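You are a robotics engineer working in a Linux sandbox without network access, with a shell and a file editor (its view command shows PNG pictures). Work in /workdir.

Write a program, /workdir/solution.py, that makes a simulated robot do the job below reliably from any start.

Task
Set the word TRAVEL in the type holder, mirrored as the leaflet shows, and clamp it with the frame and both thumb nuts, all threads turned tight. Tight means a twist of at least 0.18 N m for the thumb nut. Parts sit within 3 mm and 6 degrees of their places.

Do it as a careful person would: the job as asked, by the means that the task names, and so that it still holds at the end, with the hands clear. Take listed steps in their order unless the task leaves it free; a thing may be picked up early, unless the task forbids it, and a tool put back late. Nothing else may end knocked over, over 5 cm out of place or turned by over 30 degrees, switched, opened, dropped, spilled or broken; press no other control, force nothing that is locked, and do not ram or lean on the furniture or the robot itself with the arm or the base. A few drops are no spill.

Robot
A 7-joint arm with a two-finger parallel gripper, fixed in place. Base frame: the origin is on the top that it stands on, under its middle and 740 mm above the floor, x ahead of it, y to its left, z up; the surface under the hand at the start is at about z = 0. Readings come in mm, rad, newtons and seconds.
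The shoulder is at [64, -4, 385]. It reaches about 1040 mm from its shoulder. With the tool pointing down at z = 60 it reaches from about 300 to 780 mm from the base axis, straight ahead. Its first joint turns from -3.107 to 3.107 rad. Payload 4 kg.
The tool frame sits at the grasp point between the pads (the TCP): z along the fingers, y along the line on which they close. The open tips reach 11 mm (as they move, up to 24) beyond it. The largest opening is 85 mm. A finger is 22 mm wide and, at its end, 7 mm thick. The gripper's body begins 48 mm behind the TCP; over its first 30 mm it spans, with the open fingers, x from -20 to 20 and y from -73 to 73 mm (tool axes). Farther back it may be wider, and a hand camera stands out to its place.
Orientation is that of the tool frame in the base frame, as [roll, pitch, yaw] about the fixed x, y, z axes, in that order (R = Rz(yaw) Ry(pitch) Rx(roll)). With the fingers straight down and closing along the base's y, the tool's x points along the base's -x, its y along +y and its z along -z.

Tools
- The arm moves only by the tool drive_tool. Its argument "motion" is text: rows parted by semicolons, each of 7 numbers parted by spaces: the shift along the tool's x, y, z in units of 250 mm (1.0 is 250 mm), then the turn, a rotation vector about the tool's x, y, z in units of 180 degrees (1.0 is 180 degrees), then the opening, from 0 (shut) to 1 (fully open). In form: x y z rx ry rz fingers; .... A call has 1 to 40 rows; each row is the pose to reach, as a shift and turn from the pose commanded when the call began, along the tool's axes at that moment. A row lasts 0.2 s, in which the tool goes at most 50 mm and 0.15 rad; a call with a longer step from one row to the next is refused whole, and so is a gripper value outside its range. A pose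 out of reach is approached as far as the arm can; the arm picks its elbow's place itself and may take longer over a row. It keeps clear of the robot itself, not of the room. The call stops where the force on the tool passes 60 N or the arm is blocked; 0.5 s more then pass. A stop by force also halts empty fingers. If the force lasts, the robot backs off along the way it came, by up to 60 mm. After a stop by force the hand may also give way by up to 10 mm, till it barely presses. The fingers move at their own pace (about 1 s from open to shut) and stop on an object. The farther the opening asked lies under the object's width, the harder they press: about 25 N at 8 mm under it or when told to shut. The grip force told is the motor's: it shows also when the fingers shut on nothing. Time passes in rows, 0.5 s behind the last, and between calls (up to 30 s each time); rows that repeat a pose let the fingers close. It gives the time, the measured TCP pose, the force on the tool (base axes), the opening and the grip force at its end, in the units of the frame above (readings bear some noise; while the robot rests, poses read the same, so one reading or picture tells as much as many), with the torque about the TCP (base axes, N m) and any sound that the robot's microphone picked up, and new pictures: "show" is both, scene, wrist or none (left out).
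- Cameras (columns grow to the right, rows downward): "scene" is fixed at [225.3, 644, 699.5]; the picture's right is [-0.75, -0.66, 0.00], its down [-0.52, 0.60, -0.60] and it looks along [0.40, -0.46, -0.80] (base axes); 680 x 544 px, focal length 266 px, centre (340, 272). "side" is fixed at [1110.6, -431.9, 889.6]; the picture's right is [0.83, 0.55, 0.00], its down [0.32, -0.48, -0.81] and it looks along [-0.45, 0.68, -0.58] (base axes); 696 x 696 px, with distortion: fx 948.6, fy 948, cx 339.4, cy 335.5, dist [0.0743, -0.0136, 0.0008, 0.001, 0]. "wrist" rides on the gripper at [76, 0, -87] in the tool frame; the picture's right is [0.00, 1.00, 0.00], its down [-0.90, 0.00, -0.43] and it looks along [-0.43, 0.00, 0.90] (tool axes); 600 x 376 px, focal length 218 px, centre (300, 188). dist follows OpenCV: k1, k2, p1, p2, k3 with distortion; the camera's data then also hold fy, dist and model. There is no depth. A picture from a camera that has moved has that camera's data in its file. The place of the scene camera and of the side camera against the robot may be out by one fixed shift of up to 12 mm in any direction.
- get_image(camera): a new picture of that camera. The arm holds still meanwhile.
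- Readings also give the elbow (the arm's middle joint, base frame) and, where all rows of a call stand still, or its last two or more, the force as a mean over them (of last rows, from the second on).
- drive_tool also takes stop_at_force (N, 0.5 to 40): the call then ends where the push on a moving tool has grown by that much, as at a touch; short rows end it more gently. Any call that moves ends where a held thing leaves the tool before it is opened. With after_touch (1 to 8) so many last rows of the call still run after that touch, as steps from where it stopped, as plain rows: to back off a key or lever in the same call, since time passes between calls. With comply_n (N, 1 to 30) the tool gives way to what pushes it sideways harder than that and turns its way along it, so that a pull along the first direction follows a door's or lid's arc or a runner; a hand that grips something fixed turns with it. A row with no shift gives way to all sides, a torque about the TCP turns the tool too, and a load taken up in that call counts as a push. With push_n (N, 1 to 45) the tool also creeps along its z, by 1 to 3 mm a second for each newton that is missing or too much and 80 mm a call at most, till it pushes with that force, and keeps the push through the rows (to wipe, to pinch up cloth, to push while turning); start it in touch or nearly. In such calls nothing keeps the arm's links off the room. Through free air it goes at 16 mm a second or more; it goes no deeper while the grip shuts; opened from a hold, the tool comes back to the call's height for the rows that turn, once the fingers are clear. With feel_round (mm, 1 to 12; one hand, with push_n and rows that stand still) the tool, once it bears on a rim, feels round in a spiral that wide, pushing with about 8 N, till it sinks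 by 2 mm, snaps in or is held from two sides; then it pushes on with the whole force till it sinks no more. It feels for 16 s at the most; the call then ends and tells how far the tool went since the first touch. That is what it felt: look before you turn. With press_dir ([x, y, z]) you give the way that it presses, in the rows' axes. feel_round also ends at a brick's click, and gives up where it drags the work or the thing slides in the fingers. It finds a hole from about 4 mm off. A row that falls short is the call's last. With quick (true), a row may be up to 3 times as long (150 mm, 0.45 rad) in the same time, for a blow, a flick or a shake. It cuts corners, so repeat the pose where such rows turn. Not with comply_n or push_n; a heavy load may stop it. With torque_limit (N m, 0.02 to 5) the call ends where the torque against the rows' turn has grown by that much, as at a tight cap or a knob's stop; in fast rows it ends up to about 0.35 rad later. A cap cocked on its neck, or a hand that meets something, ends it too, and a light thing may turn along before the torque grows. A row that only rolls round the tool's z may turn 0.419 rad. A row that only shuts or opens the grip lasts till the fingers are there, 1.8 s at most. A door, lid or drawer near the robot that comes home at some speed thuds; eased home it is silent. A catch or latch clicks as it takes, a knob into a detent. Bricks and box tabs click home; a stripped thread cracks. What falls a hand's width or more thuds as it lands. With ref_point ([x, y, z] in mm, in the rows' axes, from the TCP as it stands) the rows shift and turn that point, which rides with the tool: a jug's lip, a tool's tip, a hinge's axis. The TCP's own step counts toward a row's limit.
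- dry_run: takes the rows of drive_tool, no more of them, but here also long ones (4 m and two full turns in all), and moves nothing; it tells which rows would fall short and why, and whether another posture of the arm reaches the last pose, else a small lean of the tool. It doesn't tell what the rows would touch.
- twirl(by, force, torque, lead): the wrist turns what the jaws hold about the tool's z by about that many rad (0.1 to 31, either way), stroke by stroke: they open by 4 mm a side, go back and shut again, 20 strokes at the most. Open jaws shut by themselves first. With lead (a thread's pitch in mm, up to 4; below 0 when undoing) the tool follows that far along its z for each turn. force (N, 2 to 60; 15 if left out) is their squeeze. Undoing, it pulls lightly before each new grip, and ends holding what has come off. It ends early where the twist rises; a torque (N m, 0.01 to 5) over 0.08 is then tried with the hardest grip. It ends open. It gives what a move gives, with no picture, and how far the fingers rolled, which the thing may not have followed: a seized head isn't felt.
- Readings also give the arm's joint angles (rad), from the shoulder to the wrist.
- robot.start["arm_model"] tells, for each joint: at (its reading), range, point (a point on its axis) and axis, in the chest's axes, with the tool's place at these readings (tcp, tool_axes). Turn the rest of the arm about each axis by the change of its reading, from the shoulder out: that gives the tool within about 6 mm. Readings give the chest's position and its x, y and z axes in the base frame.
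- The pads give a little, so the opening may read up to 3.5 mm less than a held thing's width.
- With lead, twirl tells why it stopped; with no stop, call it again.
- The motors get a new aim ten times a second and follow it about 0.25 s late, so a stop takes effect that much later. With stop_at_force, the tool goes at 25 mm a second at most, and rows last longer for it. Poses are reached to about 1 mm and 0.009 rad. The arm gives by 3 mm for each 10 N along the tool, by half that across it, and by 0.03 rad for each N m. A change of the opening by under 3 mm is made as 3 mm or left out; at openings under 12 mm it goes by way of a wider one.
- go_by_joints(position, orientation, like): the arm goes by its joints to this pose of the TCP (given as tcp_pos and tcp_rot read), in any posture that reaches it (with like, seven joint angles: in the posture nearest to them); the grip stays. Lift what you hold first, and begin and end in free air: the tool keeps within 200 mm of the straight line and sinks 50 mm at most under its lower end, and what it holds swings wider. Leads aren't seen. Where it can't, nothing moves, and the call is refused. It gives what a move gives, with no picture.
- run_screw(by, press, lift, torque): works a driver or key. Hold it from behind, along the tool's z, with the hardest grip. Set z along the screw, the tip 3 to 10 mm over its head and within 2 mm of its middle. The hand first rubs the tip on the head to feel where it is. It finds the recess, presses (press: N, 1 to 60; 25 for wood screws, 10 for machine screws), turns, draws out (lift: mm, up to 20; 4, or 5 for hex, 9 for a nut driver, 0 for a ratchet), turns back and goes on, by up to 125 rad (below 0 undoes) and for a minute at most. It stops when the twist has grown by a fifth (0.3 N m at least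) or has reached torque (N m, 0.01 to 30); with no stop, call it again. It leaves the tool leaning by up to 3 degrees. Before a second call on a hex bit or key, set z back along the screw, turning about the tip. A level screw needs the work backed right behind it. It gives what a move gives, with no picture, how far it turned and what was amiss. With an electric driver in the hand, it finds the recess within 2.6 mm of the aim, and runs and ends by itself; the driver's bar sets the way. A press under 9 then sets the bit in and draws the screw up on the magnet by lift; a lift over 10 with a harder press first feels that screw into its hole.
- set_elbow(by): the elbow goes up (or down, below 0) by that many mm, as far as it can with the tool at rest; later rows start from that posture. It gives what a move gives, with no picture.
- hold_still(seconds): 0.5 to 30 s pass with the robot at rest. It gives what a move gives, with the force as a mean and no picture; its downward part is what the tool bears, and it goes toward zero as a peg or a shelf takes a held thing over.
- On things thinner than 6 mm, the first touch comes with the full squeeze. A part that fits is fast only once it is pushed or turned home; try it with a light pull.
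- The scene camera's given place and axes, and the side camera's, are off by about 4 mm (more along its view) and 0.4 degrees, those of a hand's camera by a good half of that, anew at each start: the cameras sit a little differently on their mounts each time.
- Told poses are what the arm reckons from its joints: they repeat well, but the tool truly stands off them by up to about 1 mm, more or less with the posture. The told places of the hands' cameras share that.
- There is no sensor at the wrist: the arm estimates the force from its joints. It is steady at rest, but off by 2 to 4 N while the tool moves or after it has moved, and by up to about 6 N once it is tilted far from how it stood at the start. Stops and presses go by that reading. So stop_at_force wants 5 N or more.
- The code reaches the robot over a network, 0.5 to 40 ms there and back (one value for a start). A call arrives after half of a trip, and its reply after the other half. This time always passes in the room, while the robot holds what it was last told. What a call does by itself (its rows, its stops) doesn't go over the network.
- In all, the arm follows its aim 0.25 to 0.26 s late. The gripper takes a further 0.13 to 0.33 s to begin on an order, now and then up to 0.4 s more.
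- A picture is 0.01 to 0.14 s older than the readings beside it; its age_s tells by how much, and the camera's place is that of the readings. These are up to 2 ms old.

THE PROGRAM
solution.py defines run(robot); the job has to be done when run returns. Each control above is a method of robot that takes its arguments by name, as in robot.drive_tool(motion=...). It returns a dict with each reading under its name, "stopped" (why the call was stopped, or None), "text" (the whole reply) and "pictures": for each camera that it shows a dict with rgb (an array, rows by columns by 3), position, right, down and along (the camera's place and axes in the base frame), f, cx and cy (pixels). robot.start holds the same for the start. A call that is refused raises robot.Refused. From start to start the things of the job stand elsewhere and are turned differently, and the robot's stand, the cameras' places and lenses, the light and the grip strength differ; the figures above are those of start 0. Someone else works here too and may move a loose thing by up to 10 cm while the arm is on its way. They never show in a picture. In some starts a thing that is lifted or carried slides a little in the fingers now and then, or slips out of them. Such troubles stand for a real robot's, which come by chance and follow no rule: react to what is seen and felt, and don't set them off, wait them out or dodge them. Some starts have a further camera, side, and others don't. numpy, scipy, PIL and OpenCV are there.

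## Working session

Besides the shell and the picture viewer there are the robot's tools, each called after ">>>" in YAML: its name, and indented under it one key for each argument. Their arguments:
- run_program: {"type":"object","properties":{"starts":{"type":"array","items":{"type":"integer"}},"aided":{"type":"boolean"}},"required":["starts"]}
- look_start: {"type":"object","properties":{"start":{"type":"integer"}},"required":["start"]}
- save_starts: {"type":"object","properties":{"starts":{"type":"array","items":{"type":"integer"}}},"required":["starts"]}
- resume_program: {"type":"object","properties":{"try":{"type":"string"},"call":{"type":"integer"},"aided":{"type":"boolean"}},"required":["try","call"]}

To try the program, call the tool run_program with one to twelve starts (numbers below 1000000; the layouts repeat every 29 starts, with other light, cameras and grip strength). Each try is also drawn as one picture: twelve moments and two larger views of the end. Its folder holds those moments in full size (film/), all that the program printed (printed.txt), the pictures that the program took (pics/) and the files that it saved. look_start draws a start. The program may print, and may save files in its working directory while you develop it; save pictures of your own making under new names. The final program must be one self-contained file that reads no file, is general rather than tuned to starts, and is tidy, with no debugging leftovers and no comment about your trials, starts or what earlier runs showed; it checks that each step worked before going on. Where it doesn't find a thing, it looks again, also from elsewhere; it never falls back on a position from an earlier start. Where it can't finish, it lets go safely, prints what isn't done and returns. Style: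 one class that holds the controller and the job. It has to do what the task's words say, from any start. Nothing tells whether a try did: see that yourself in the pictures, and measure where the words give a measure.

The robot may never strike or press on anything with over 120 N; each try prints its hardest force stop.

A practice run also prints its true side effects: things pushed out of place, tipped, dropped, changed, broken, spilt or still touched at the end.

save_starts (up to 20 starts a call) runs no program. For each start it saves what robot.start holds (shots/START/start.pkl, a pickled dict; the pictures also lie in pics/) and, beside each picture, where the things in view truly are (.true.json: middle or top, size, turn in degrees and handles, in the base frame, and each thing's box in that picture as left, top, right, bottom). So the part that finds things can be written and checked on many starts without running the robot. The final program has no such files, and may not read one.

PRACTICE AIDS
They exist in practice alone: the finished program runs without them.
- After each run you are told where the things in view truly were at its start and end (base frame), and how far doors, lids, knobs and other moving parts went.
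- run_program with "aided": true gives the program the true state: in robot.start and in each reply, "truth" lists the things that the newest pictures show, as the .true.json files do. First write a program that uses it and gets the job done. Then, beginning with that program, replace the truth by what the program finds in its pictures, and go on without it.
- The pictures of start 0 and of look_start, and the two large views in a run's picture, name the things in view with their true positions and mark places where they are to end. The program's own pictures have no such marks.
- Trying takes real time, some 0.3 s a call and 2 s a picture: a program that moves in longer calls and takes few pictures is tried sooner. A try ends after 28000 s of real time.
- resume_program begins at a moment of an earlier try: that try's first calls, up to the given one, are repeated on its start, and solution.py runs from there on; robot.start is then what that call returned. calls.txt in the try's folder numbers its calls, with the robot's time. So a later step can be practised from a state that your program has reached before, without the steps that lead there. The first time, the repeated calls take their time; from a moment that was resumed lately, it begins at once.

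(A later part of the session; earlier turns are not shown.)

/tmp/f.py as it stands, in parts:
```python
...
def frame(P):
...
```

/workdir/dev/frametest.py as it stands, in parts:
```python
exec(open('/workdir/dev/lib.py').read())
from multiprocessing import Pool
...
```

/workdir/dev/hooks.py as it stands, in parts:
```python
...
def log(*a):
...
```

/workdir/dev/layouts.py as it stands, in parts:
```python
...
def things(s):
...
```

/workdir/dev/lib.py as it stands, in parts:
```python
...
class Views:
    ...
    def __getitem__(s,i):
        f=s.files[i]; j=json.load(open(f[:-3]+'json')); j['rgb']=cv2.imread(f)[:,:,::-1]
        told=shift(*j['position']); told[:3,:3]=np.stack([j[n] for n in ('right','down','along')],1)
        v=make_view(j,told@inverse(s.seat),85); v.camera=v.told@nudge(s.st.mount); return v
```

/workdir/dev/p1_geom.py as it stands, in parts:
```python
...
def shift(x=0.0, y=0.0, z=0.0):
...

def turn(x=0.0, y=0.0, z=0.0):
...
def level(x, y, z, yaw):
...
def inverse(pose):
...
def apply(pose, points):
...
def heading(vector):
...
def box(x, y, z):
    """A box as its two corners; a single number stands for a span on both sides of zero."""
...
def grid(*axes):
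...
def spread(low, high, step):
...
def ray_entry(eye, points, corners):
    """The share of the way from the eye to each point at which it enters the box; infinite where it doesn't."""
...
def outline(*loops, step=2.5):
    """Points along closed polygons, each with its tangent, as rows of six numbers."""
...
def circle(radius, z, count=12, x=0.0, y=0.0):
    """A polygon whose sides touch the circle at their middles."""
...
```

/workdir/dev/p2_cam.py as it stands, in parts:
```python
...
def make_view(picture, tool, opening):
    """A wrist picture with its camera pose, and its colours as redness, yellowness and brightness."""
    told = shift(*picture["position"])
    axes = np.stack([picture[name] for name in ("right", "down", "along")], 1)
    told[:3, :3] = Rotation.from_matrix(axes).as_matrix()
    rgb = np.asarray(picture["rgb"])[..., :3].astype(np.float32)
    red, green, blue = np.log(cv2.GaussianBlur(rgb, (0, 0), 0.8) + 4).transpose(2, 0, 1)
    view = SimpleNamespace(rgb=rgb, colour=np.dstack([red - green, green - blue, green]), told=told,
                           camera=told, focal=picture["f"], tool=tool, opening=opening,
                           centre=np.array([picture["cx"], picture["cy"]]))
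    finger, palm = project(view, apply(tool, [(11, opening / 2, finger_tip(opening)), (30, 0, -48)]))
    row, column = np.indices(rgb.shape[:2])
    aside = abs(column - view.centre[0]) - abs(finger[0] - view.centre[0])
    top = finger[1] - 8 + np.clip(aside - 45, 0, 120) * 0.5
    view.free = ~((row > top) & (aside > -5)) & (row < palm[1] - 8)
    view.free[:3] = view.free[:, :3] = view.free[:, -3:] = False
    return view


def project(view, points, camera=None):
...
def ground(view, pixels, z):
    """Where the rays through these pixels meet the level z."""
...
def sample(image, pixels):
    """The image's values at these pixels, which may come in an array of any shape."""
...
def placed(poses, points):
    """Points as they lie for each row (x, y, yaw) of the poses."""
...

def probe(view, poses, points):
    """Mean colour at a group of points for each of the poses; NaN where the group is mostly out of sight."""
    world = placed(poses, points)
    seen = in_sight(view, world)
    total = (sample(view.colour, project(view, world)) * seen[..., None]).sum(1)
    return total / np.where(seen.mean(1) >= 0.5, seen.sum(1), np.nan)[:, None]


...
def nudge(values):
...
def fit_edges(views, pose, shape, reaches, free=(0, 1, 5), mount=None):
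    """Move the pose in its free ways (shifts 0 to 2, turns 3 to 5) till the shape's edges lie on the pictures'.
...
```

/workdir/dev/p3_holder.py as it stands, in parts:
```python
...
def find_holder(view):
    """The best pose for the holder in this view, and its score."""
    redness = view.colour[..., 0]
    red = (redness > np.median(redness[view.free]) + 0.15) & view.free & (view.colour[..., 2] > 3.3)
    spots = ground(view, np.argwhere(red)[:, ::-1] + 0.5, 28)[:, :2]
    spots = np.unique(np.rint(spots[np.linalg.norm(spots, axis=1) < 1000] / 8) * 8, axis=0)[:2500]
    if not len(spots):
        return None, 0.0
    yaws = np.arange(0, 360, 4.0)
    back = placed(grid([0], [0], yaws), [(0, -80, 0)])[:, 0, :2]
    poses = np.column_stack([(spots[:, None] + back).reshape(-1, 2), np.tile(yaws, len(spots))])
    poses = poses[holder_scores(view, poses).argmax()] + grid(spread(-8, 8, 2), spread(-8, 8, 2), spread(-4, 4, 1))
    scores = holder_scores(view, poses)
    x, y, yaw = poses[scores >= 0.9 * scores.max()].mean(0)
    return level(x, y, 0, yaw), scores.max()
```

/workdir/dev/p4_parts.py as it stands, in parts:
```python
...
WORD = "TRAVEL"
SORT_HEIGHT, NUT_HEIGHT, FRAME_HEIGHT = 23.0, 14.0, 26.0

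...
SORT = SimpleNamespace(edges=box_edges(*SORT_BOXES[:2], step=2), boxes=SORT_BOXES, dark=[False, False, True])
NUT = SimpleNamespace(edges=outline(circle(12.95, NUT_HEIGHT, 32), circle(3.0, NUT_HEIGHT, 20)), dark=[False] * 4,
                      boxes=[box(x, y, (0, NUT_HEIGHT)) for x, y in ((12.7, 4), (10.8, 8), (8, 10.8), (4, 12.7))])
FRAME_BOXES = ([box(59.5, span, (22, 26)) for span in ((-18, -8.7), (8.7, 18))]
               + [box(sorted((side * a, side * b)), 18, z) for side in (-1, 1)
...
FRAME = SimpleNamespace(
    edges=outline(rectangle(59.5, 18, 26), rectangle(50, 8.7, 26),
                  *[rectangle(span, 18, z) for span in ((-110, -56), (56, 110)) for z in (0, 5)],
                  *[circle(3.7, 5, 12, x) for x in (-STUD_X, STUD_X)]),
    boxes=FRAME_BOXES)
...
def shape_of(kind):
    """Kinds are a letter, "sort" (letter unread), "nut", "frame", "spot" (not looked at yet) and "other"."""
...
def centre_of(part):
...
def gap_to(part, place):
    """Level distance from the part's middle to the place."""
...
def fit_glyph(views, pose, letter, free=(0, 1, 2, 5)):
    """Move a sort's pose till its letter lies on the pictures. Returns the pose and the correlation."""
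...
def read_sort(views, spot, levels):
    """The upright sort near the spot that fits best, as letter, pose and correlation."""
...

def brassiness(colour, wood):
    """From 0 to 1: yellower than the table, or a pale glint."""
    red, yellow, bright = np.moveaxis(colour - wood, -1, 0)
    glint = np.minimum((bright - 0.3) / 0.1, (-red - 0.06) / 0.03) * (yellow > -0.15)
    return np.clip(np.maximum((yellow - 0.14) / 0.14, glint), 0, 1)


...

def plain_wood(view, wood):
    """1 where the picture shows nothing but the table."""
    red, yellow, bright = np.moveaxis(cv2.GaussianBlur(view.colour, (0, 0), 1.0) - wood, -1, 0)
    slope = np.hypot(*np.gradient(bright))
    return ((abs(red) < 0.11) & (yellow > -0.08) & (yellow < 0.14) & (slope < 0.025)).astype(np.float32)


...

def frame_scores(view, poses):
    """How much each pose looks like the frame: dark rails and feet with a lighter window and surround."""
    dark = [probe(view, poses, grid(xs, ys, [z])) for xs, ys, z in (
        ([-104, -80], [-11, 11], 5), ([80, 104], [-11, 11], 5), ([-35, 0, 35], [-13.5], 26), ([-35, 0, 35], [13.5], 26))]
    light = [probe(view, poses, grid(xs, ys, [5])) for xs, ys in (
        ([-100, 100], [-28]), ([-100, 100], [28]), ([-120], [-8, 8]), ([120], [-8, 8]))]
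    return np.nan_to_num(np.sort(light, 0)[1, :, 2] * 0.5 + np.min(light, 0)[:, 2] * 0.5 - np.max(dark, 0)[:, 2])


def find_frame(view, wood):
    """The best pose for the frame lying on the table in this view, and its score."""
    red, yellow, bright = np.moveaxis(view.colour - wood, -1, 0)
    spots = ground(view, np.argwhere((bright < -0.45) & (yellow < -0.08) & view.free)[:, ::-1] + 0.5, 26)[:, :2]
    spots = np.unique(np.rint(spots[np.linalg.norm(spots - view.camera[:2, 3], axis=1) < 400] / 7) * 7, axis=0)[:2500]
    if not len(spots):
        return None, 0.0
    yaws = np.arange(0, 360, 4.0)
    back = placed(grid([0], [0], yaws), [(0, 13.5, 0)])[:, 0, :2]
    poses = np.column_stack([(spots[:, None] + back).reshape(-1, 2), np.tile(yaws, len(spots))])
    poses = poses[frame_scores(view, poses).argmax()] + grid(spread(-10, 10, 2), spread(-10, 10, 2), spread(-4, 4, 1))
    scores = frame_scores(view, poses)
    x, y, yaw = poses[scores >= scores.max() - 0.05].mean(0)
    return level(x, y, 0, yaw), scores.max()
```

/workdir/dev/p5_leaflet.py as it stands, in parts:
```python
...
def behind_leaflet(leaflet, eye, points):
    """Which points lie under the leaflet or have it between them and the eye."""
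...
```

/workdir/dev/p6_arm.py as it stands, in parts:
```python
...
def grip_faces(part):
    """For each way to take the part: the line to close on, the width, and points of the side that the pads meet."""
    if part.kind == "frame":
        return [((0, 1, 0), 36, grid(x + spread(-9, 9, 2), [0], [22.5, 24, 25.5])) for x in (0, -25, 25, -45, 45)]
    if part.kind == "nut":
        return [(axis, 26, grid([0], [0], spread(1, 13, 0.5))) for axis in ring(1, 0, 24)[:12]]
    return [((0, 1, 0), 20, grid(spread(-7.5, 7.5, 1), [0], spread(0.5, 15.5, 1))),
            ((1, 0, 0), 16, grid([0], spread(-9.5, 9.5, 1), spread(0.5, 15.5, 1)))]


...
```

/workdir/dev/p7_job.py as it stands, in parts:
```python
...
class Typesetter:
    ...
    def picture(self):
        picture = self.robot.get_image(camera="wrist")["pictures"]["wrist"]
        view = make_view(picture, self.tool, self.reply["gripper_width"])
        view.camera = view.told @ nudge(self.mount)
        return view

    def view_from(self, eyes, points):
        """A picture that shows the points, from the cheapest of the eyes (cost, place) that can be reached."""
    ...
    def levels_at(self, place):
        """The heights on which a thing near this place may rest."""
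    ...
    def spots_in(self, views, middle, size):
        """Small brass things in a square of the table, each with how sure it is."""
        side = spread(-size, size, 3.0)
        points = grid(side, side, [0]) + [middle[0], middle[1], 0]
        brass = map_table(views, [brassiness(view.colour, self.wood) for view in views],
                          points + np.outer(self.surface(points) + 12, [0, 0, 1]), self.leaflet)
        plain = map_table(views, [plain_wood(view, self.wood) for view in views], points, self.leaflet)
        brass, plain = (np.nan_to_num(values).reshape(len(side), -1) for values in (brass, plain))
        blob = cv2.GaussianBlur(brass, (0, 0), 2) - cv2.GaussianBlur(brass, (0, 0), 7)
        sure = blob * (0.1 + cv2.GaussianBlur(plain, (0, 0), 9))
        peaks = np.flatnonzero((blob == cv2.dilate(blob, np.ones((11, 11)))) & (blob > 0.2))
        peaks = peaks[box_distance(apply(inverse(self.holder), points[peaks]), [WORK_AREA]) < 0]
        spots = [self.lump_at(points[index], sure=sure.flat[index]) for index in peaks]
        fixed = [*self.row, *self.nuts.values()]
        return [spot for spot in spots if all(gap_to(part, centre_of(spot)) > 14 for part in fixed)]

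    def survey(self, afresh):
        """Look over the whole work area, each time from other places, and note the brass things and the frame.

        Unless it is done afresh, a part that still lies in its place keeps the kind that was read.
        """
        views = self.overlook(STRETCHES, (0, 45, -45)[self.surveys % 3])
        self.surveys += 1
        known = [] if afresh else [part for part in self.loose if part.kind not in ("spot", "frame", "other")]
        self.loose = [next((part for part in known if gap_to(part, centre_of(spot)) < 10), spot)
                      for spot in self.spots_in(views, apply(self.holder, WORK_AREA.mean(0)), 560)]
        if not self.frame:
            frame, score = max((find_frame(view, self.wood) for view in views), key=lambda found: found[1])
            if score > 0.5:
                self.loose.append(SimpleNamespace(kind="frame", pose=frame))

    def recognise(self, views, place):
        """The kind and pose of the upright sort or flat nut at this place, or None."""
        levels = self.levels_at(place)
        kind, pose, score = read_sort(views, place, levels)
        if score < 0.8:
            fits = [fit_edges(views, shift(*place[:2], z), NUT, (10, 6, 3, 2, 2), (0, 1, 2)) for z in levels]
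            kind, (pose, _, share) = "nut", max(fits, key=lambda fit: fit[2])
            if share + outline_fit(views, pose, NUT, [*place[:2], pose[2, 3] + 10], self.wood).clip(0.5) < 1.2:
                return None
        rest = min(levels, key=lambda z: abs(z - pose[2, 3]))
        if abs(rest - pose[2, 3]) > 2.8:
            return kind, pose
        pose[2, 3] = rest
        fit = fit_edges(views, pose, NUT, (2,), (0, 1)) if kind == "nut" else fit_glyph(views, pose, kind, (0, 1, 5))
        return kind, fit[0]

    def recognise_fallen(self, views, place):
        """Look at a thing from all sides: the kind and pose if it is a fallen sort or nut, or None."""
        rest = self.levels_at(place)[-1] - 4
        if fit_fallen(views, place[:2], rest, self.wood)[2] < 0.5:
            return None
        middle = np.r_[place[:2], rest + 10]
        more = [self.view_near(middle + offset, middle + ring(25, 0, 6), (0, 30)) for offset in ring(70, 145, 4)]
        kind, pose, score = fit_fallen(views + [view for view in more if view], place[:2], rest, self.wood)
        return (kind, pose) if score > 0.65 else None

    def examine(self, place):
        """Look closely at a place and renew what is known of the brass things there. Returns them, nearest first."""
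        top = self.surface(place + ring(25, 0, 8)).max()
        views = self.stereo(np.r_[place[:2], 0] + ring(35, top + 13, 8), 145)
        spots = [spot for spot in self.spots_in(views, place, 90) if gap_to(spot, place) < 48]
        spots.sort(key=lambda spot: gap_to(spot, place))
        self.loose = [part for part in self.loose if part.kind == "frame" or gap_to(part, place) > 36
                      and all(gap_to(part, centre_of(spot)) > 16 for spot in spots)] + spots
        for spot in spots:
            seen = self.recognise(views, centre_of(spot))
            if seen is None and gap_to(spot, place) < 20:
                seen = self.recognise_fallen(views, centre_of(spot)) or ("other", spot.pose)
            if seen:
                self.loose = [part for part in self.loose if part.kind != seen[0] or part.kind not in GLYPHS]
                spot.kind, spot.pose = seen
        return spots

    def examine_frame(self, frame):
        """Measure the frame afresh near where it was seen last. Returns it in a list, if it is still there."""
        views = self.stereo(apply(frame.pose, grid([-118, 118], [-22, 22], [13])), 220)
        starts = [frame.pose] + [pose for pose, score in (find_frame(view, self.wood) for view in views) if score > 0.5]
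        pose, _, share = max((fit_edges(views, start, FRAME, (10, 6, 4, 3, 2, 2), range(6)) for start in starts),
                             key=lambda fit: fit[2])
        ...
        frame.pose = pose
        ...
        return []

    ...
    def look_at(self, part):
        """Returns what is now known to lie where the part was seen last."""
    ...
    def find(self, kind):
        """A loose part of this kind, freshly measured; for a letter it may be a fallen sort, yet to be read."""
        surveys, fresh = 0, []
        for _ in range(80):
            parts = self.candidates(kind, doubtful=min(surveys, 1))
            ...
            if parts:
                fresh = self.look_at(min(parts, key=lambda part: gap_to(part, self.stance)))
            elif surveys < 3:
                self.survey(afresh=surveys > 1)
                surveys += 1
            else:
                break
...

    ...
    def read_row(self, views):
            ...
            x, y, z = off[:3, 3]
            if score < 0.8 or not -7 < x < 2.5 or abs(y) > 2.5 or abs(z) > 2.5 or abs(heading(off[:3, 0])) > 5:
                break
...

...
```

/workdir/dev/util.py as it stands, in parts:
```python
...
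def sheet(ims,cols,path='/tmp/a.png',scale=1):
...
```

View /tmp/a.png

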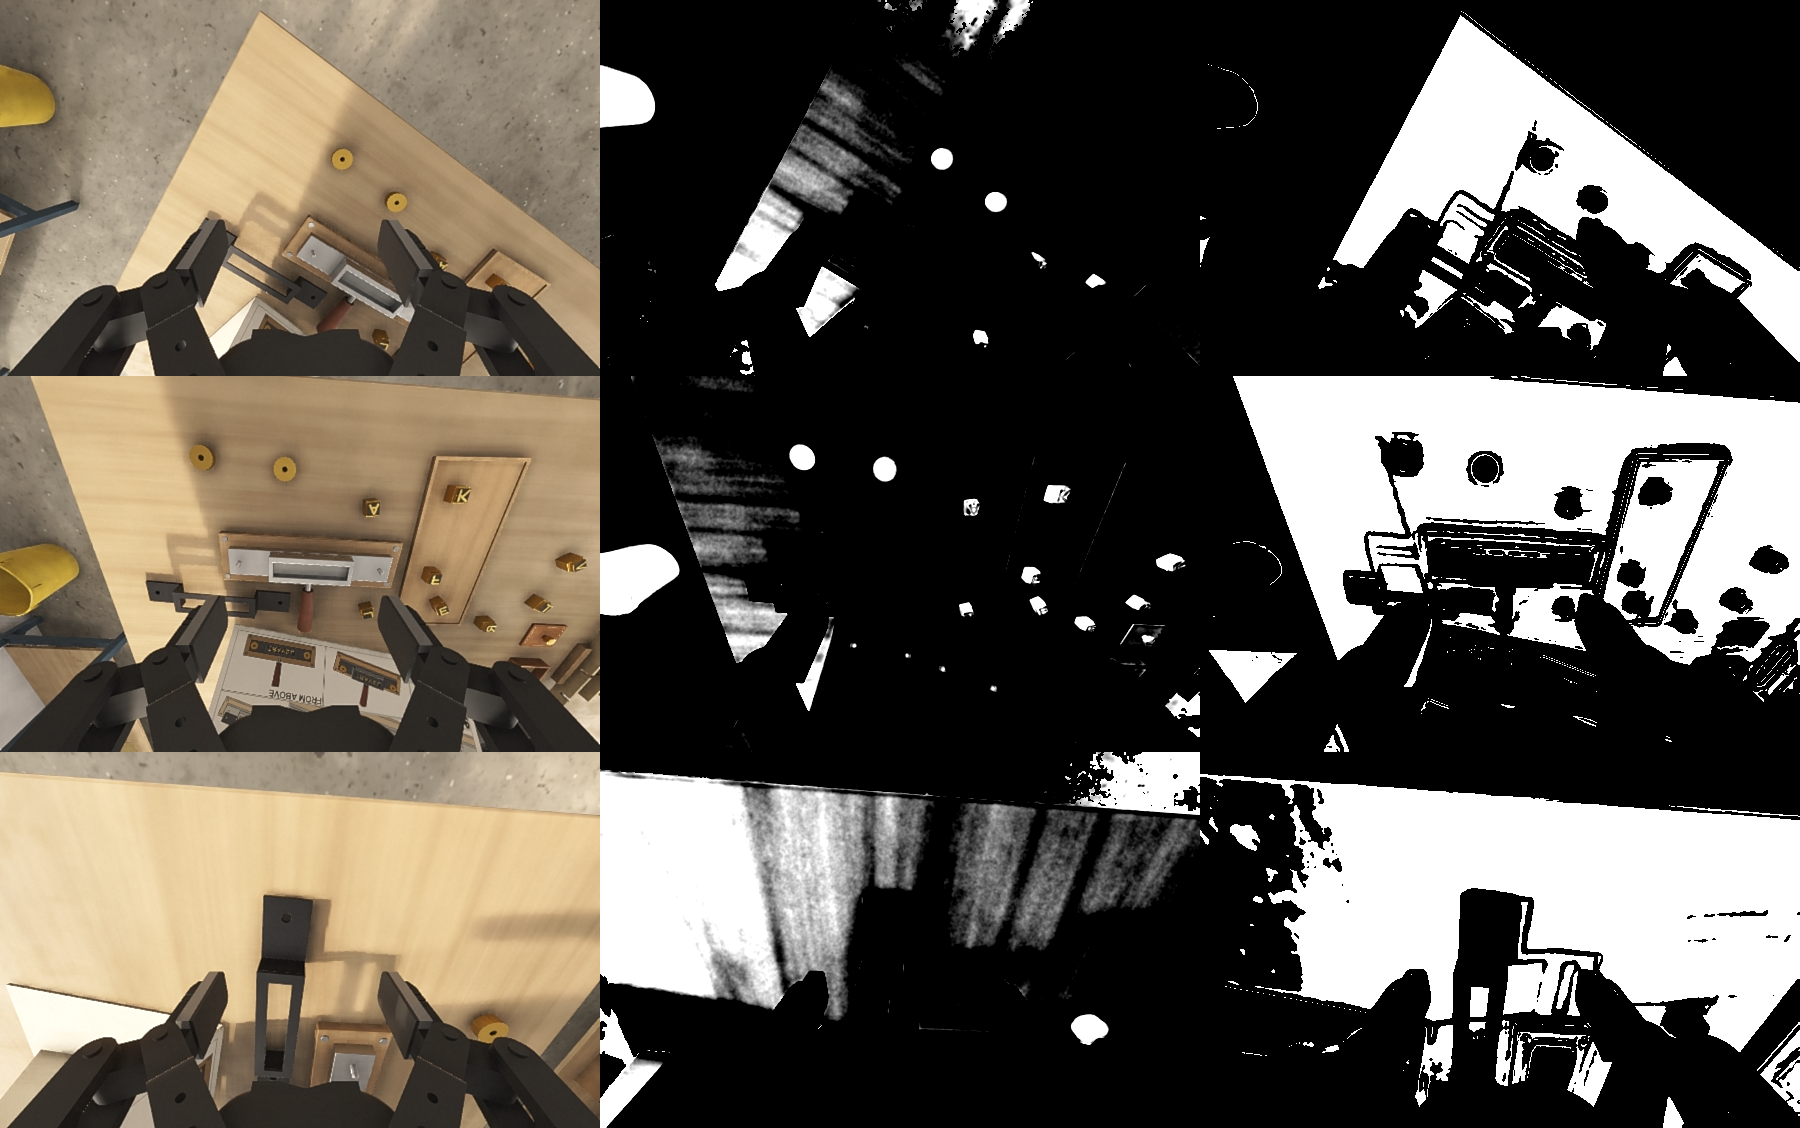

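```bash
cd /workdir; cat > /tmp/v.py <<'E'
exec(open('/workdir/dev/lib.py').read())
ims=[]
for s in range(86,127):
    f=f'shots/{s}/pics/000_side.png'
    if not os.path.exists(f): continue
    im=cv2.resize(cv2.imread(f),(250,250),interpolation=cv2.INTER_AREA); cv2.putText(im,str(s),(3,18),0,.6,(0,0,255),2); ims.append(im)
sheet(ims,8)
E
python /tmp/v.py
```

```text
(no output)
```

View /tmp/a.png

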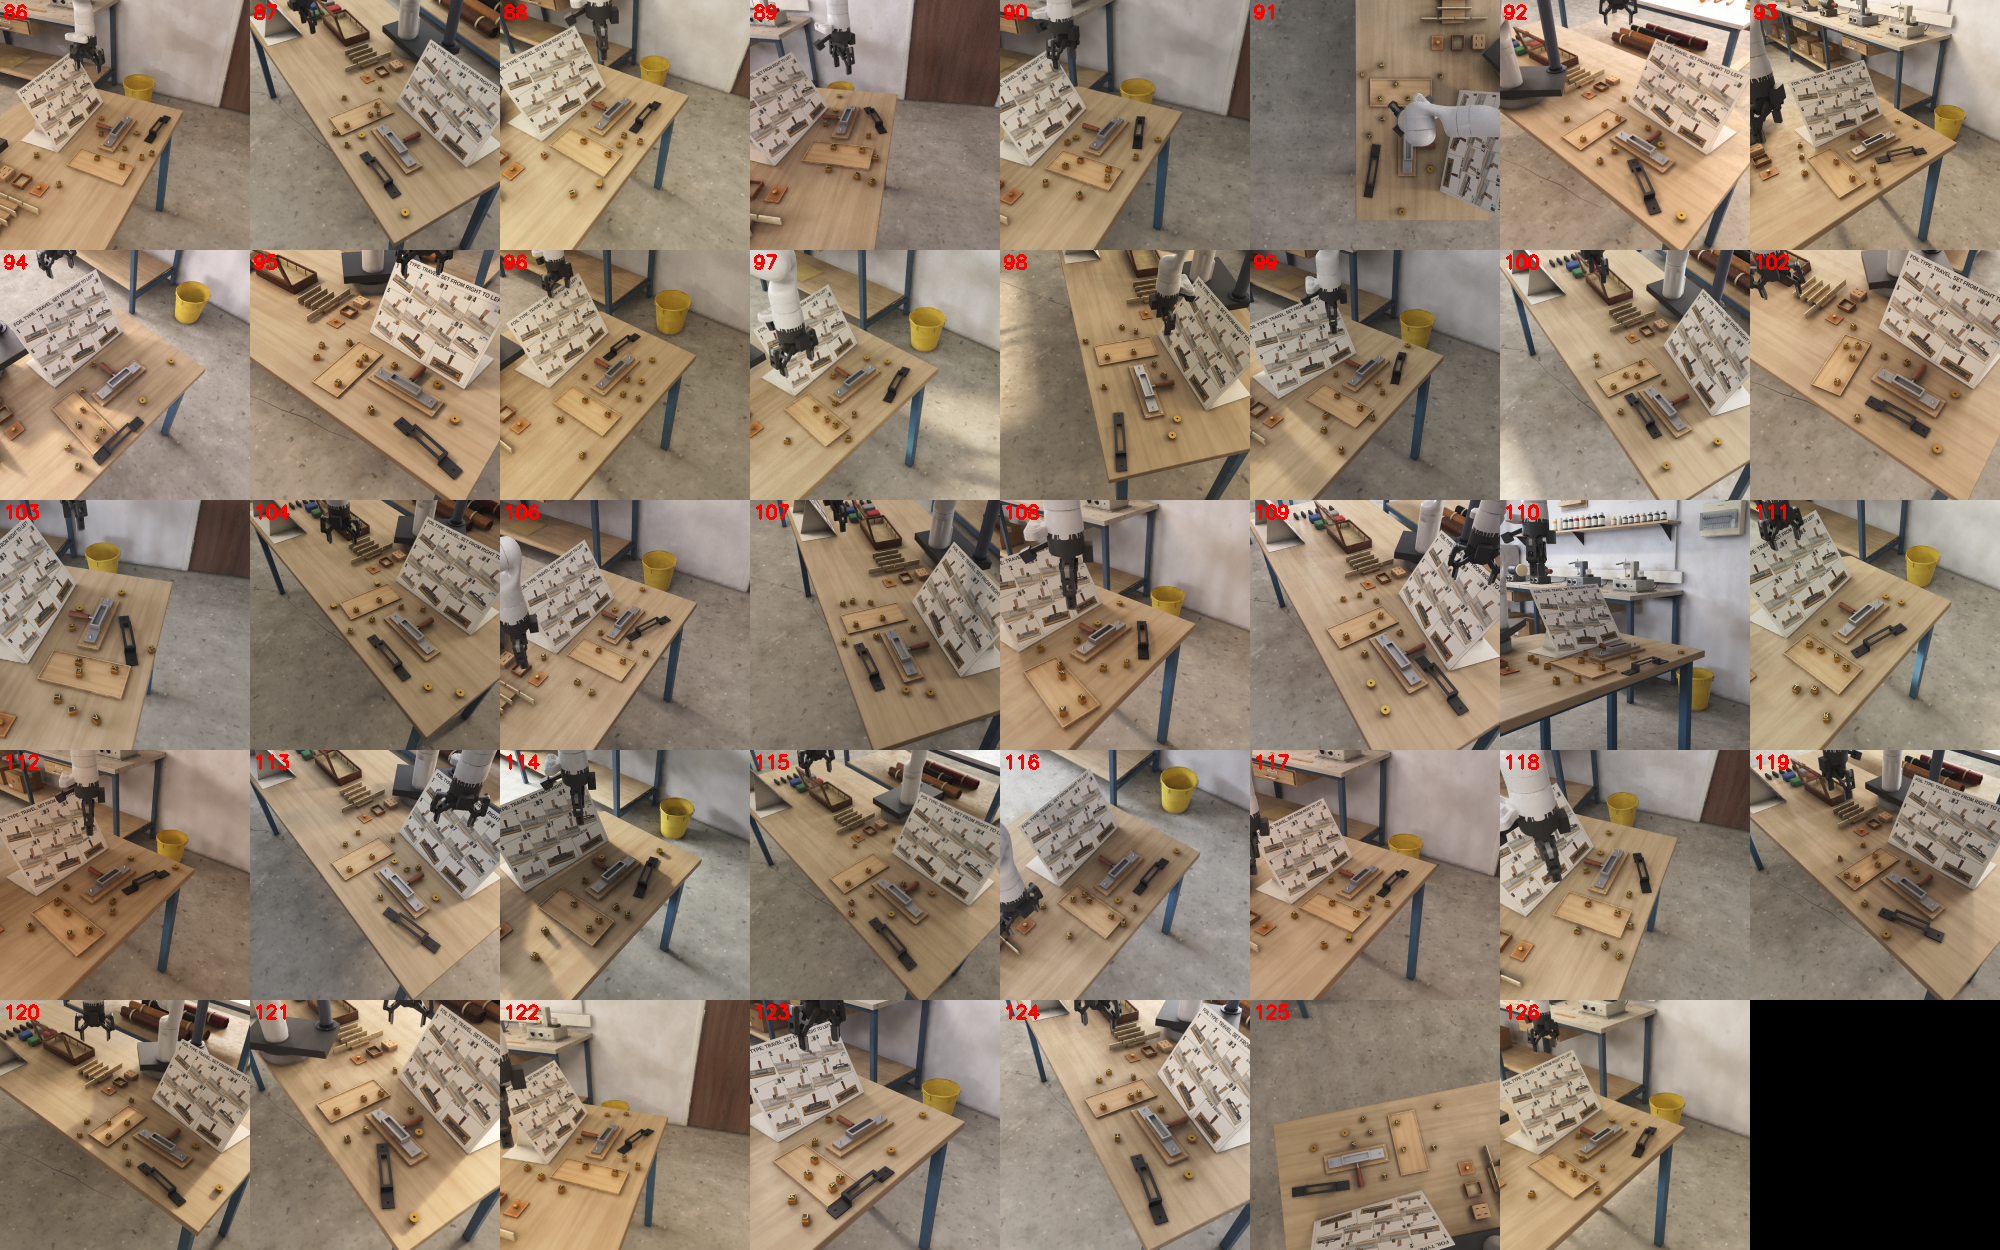

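```bash
cd /workdir; cp -r dev /tmp/dev_backup_026; python - <<'E'
import re
def sub(f,a,b):
    s=open(f).read(); assert s.count(a)==1,(f,a,s.count(a)); open(f,'w').write(s.replace(a,b))
f='dev/p2_cam.py'
sub(f,'''    finger, palm = project(''','''    view.surround = np.log(cv2.medianBlur(rgb[..., 1].astype(np.uint8), 91).astype(np.float32) + 4)
    finger, palm = project(''')
f='dev/p4_parts.py'
sub(f,'''NUT = SimpleNamespace(edges=outline(circle(12.95, NUT_HEIGHT, 32), circle(3.0, NUT_HEIGHT, 20)), dark=[False] * 4,
                      boxes=[box(x, y, (0, NUT_HEIGHT)) for x, y in ((12.7, 4), (10.8, 8), (8, 10.8), (4, 12.7))])
''','''
# A nut is a knurled disc with a collar on its underside.
NUT_BOXES = ([box(x, y, (COLLAR_HEIGHT, NUT_HEIGHT)) for x, y in ((12.7, 4), (10.8, 8), (8, 10.8), (4, 12.7))]
             + [box(x, y, (0, COLLAR_HEIGHT)) for x, y in ((7.4, 4), (4, 7.4))])
NUT_TOP = [circle(12.95, NUT_HEIGHT, 32), circle(3.0, NUT_HEIGHT, 20)]
NUT_BOTTOM = [circle(12.95, COLLAR_HEIGHT, 32), circle(8.0, 0, 16), circle(3.2, 0, 20)]
NUT, NUT_UPSIDE_DOWN, NUT_ON_RIM = (SimpleNamespace(edges=outline(*circles), boxes=NUT_BOXES, dark=[False] * 6)
                                    for circles in (NUT_TOP, NUT_BOTTOM, NUT_TOP + NUT_BOTTOM))
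FLAT_NUTS = [(NUT, shift()), (NUT_UPSIDE_DOWN, shift(z=NUT_HEIGHT) @ turn(x=180))]

''')
sub(f,'SORT_HEIGHT, NUT_HEIGHT, FRAME_HEIGHT = 23.0, 14.0, 26.0','SORT_HEIGHT, NUT_HEIGHT, COLLAR_HEIGHT = 23.0, 14.0, 4.0')
s=open(f).read()
a=s.index('def brassiness'); b=s.index('def plain_wood')
s=s[:a]+'''def against_wood(view, wood):
    """The picture's redness, yellowness and brightness less the table's, which is brighter in a patch of sun."""
    red, yellow, bright = np.moveaxis(view.colour - wood, -1, 0)
    return red, yellow, bright - np.maximum(view.surround - wood[2], 0)


def brass_and_dark(view, wood):
    """Two pictures, from 0 to 1: of brass (yellower than the table, or a pale glint) and of other dark things."""
    red, yellow, bright = against_wood(view, wood)
    glint = np.minimum((bright - 0.25) / 0.1, (-red - 0.06) / 0.03) * (yellow > -0.15)
    brass = np.clip(np.maximum((yellow - 0.14) / 0.14, glint), 0, 1)
    return np.dstack([brass, np.clip((-bright - 0.5) / 0.25, 0, 1) * (1 - brass)]).astype(np.float32)


def outline_fit(views, pose, shape, spot):
    """How well the shape's brass and dark parts cover those in the pictures around the spot (1 at best)."""
    cost, area = 0.0, 0
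    points = grid(spread(-26, 26, 0.8), spread(-26, 26, 0.8), [0]) + spot
    around = np.array([np.min(shape.boxes, (0, 1)) - 5, np.max(shape.boxes, (0, 1)) + 5])
    for view in views:
        brass, dark = sample(view.stuff, project(view, points)).T
        eye = apply(inverse(pose), view.camera[:3, 3])
        far = eye + 2 * (apply(inverse(pose), points) - eye)
        depth = np.array([ray_entry(eye, far, corners) for corners in shape.boxes])
        on, near = np.isfinite(depth.min(0)), np.isfinite(ray_entry(eye, far, around))
        face = on & np.array(shape.dark)[depth.argmin(0)]
        cost += np.select([face, on, near], [1 - dark - 0.7 * brass, 1 - brass + dark, brass + 0.4 * dark]).sum()
        area += on.sum()
    return 1 - cost / max(area, 1)


def fit_nut(views, spot, levels):
    """The flat nut near the spot that fits best, either side up: as shape, pose and score."""
    fits = [(shape, *fit_edges(views, shift(*spot[:2], z) @ rest, shape, (10, 6, 3, 2, 2), (0, 1, 2)))
            for z in levels for shape, rest in FLAT_NUTS]
    shape, pose, _, share = max(fits, key=lambda fit: fit[3])
    return shape, pose, share + outline_fit(views, pose, shape, apply(pose, [0, 0, 8])).clip(0.5)


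def fit_fallen(views, spot, z):
    """A sort on its side or face, or a nut on its rim or flat, near the spot: as kind, pose and score."""
    rests = [(SORT, shift(-10.5, 0, 8) @ turn(y=90), 3), (SORT, shift(0, 10.5, 10) @ turn(x=90), 4),
             (SORT, shift(z=SORT_HEIGHT) @ turn(x=180), 5), (NUT_ON_RIM, shift(0, 8, 13) @ turn(x=90), 4)]
    fits = []
    for (shape, rest, axis), yaw in [*product(rests, range(0, 360, 20)), *[((*flat, 5), 0) for flat in FLAT_NUTS]]:
        pose, _, share = fit_edges(views, level(*spot, z, yaw) @ rest, shape, (6, 4, 3, 2), (0, 1, 2, axis))
        if (pose @ inverse(rest))[2, 3] > -3:
            score = outline_fit(views, pose, shape, [*spot, z + 10]) + 0.2 * share
            fits.append(("sort" if shape is SORT else "nut", pose, score))
    return max(fits, key=lambda fit: fit[2], default=(None, None, 0.0))


'''+s[b:]
a=s.index('def frame_scores')
s=s[:a]+'''def frame_scores(view, poses):
    """How much each pose looks like the frame: dark grey rails and feet, with lighter and warmer wood around."""
    dark = [probe(view, poses, grid(xs, ys, [z])) @ WARMTH for xs, ys, z in (
        ([-104, -80], [-11, 11], 5), ([80, 104], [-11, 11], 5), ([-35, 0, 35], [-13.5], 26), ([-35, 0, 35], [13.5], 26))]
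    light = [probe(view, poses, grid(xs, ys, [5])) @ WARMTH for xs, ys in (
        ([-100, 100], [-28]), ([-100, 100], [28]), ([-120], [-8, 8]), ([120], [-8, 8]))]
    return np.nan_to_num(np.sort(light, 0)[:2].mean(0) + 0 * np.max(light, 0) - np.max(dark, 0))


def find_frame(view, wood, leaflet):
    """The best pose for the frame lying on the table in this view, and its score."""
    eye, grey = view.camera[:3, 3], np.dstack(against_wood(view, wood)) @ WARMTH < -0.65
    spots = ground(view, np.argwhere(grey & view.free)[:, ::-1] + 0.5, 26)
    spots = spots[~behind_leaflet(leaflet, eye, spots) & (np.linalg.norm((spots - eye)[:, :2], axis=1) < 400)]
    if not len(spots):
        return None, 0.0
    poses = poses_through(spots, (0, -13.5, 0), 7)
    poses = poses[frame_scores(view, poses).argmax()] + grid(spread(-10, 10, 2), spread(-10, 10, 2), spread(-4, 4, 1))
    scores = frame_scores(view, poses)
    x, y, yaw = poses[scores >= scores.max() - 0.08].mean(0)
    pose, _, share = fit_edges([view], level(x, y, 0, yaw), FRAME, (6, 3, 2))
    return pose, share * min(scores.max(), 1)
'''
s=s.replace('''def frame_scores''','''WARMTH = np.array([1.0, 2.0, 1.0])


def frame_scores''')
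open(f,'w').write(s)
f='dev/p2_cam.py'
sub(f,'''def probe(view, poses, points):''','''def poses_through(spots, point, step):
    """Poses (x, y, yaw) of every yaw that put a thing's point on one of the spots, which are thinned to that step."""
    spots = np.unique(np.rint(spots[:, :2] / step) * step, axis=0)
    spots = spots[::len(spots) // 4000 + 1]
    yaws = np.arange(0, 360, 4.0)
    middles = spots[:, None] - placed(grid([0], [0], yaws), [point])[:, 0, :2]
    return np.column_stack([middles.reshape(-1, 2), np.tile(yaws, len(spots))])


def probe(view, poses, points):''')
f='dev/p3_holder.py'
sub(f,'''    spots = ground(view, np.argwhere(red)[:, ::-1] + 0.5, 28)[:, :2]
    spots = np.unique(np.rint(spots[np.linalg.norm(spots, axis=1) < 1000] / 8) * 8, axis=0)[:2500]
    if not len(spots):
        return None, 0.0
    yaws = np.arange(0, 360, 4.0)
    back = placed(grid([0], [0], yaws), [(0, -80, 0)])[:, 0, :2]
    poses = np.column_stack([(spots[:, None] + back).reshape(-1, 2), np.tile(yaws, len(spots))])
''','''    spots = ground(view, np.argwhere(red)[:, ::-1] + 0.5, 28)
    spots = spots[np.linalg.norm(spots, axis=1) < 1000]
    if not len(spots):
        return None, 0.0
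    poses = poses_through(spots, (0, 80, 0), 8)
''')
f='dev/p6_arm.py'
sub(f,'grid([0], [0], spread(1, 13, 0.5))','grid([0], [0], spread(4.5, 13.5, 0.5))')
f='dev/p7_job.py'
sub(f,'''        view.camera = view.told @ nudge(self.mount)
        return view
''','''        view.camera = view.told @ nudge(self.mount)
        view.stuff = None if self.wood is None else brass_and_dark(view, self.wood)
        return view
''')
sub(f,'[brassiness(view.colour, self.wood) for view in views]','[view.stuff[..., 0] for view in views]')
sub(f,'''            frame, score = max((find_frame(view, self.wood) for view in views), key=lambda found: found[1])
            if score > 0.5:
                self.loose.append(SimpleNamespace(kind="frame", pose=frame))
''','''            self.loose += [SimpleNamespace(kind="frame", pose=pose) for pose in self.frames_in(views)[:1]]

    def frames_in(self, views):
        """The poses at which these pictures seem to show the frame, the likeliest first."""
        finds = [find_frame(view, self.wood, self.leaflet) for view in views]
        return [pose for pose, score in sorted(finds, key=lambda find: -find[1]) if score > 0.35]
''')
s=open(f).read()
a=s.index('        levels = self.levels_at(place)\n        kind, pose, score = read_sort'); b=s.index('    def recognise_fallen')
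s=s[:a]+'''        levels, shape = self.levels_at(place), SORT
        kind, pose, score = read_sort(views, place, levels)
        if score < 0.8:
            kind, (shape, pose, score) = "nut", fit_nut(views, place, levels)
            if score < 1.2:
                return None
        foot = apply(pose, shape_of(kind).cloud)[:, 2].min()
        if foot < levels[-1] + 3.5:
            pose[2, 3] += min(levels, key=lambda z: abs(z - foot)) - foot
        fit = fit_glyph(views, pose, kind, (0, 1, 5)) if shape is SORT else fit_edges(views, pose, shape, (2,), (0, 1))
        return kind, fit[0]

'''+s[b:]
open(f,'w').write(s)
sub(f,'fit_fallen(views, place[:2], rest, self.wood)','fit_fallen(views, place[:2], rest)')
sub(f,'place[:2], rest, self.wood)','place[:2], rest)')
sub(f,'self.recognise_fallen(views, centre_of(spot)) or ("other", spot.pose)','self.recognise_fallen(views, centre_of(spot))')
sub(f,'''        starts = [frame.pose] + [pose for pose, score in (find_frame(view, self.wood) for view in views) if score > 0.5]
''','''        starts = [frame.pose] + self.frames_in(views)
''')
sub(f,'''        surveys, fresh = 0, []
''','''        surveys, fresh, visited = 0, [], []
''')
sub(f,'''                fresh = self.look_at(min(parts, key=lambda part: gap_to(part, self.stance)))
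            elif surveys < 3:
                self.survey(afresh=surveys > 1)
                surveys += 1
''','''                nearest = min(parts, key=lambda part: gap_to(part, self.stance))
                visited.append(centre_of(nearest))
                fresh = self.look_at(nearest)
                for part in fresh:
                    if part.kind == "spot" and any(gap_to(part, place) < 20 for place in visited):
                        part.kind = "other"
            elif surveys < 3:
                self.survey(afresh=surveys > 1)
                surveys, visited = surveys + 1, []
''')
sub(f,'''if score < 0.8 or not -7 < x < 2.5 or abs(y) > 2.5 or abs(z) > 2.5 or abs(heading(off[:3, 0])) > 5:''',
'''if score < 0.8 or not -7 < x < 4 or abs(y) > 3.5 or not -7 < z < 4 or abs(heading(off[:3, 0])) > 5:''')
f='dev/lib.py'
sub(f,'v.camera=v.told@nudge(s.st.mount); return v','v.camera=v.told@nudge(s.st.mount); v.stuff=brass_and_dark(v,s.st.wood); return v')
E
grep -n FRAME_HEIGHT dev/p*.py; ls dev; sed -n '/def check_holder/,/# ---/p' dev/p7_job.py | head -30
```

```text
base.py
build.sh
e1.py
e2.py
e3.py
e4.py
e5.py
e6.py
exp.json
exp_arm.txt
exp_nut.py
exp_refuse.txt
fitdims.py
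framedata.pkl
framedata.py
frametest.py
hooks.py
layouts.py
lib.py
mc.py
nutflip.py
old_p6.txt
old_p7.txt
old_p7b.txt
p1_geom.py
p2_cam.py
p3_holder.py
p4_parts.py
p5_leaflet.py
p6_arm.py
p7_job.py
resume.txt
util.py
zstat.py
    def check_holder(self):
        """Look at the holder, twice if something seems amiss, and note what is rightly set in it."""
        reach, height = (115, 150) if self.frame else (60, 130)
        for rise in (0, 35):
            views = self.stereo(apply(self.holder, grid([-reach, reach], [-20, 20], [45])), height + rise)
            row = self.row if self.frame else self.read_row(views)
            unseated = self.frame and not self.nuts and not self.frame_sits(views)
            high = {side for side in self.nuts if self.nut_stands_high(views, side)} & self.tight
            if len(row) >= len(self.row) and not unseated and not high:
                break
        self.loose += self.row[len(row):]
        self.row, self.tight = row, self.tight - high
        if unseated:
            self.loose.append(self.frame)
            self.frame = None
        self.loose = [part for part in self.loose if all(gap_to(part, centre_of(sort)) > 12 for sort in row)
                      or part.kind == "frame"]

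    # ------------------------------------------------------------ picking up and setting down
```

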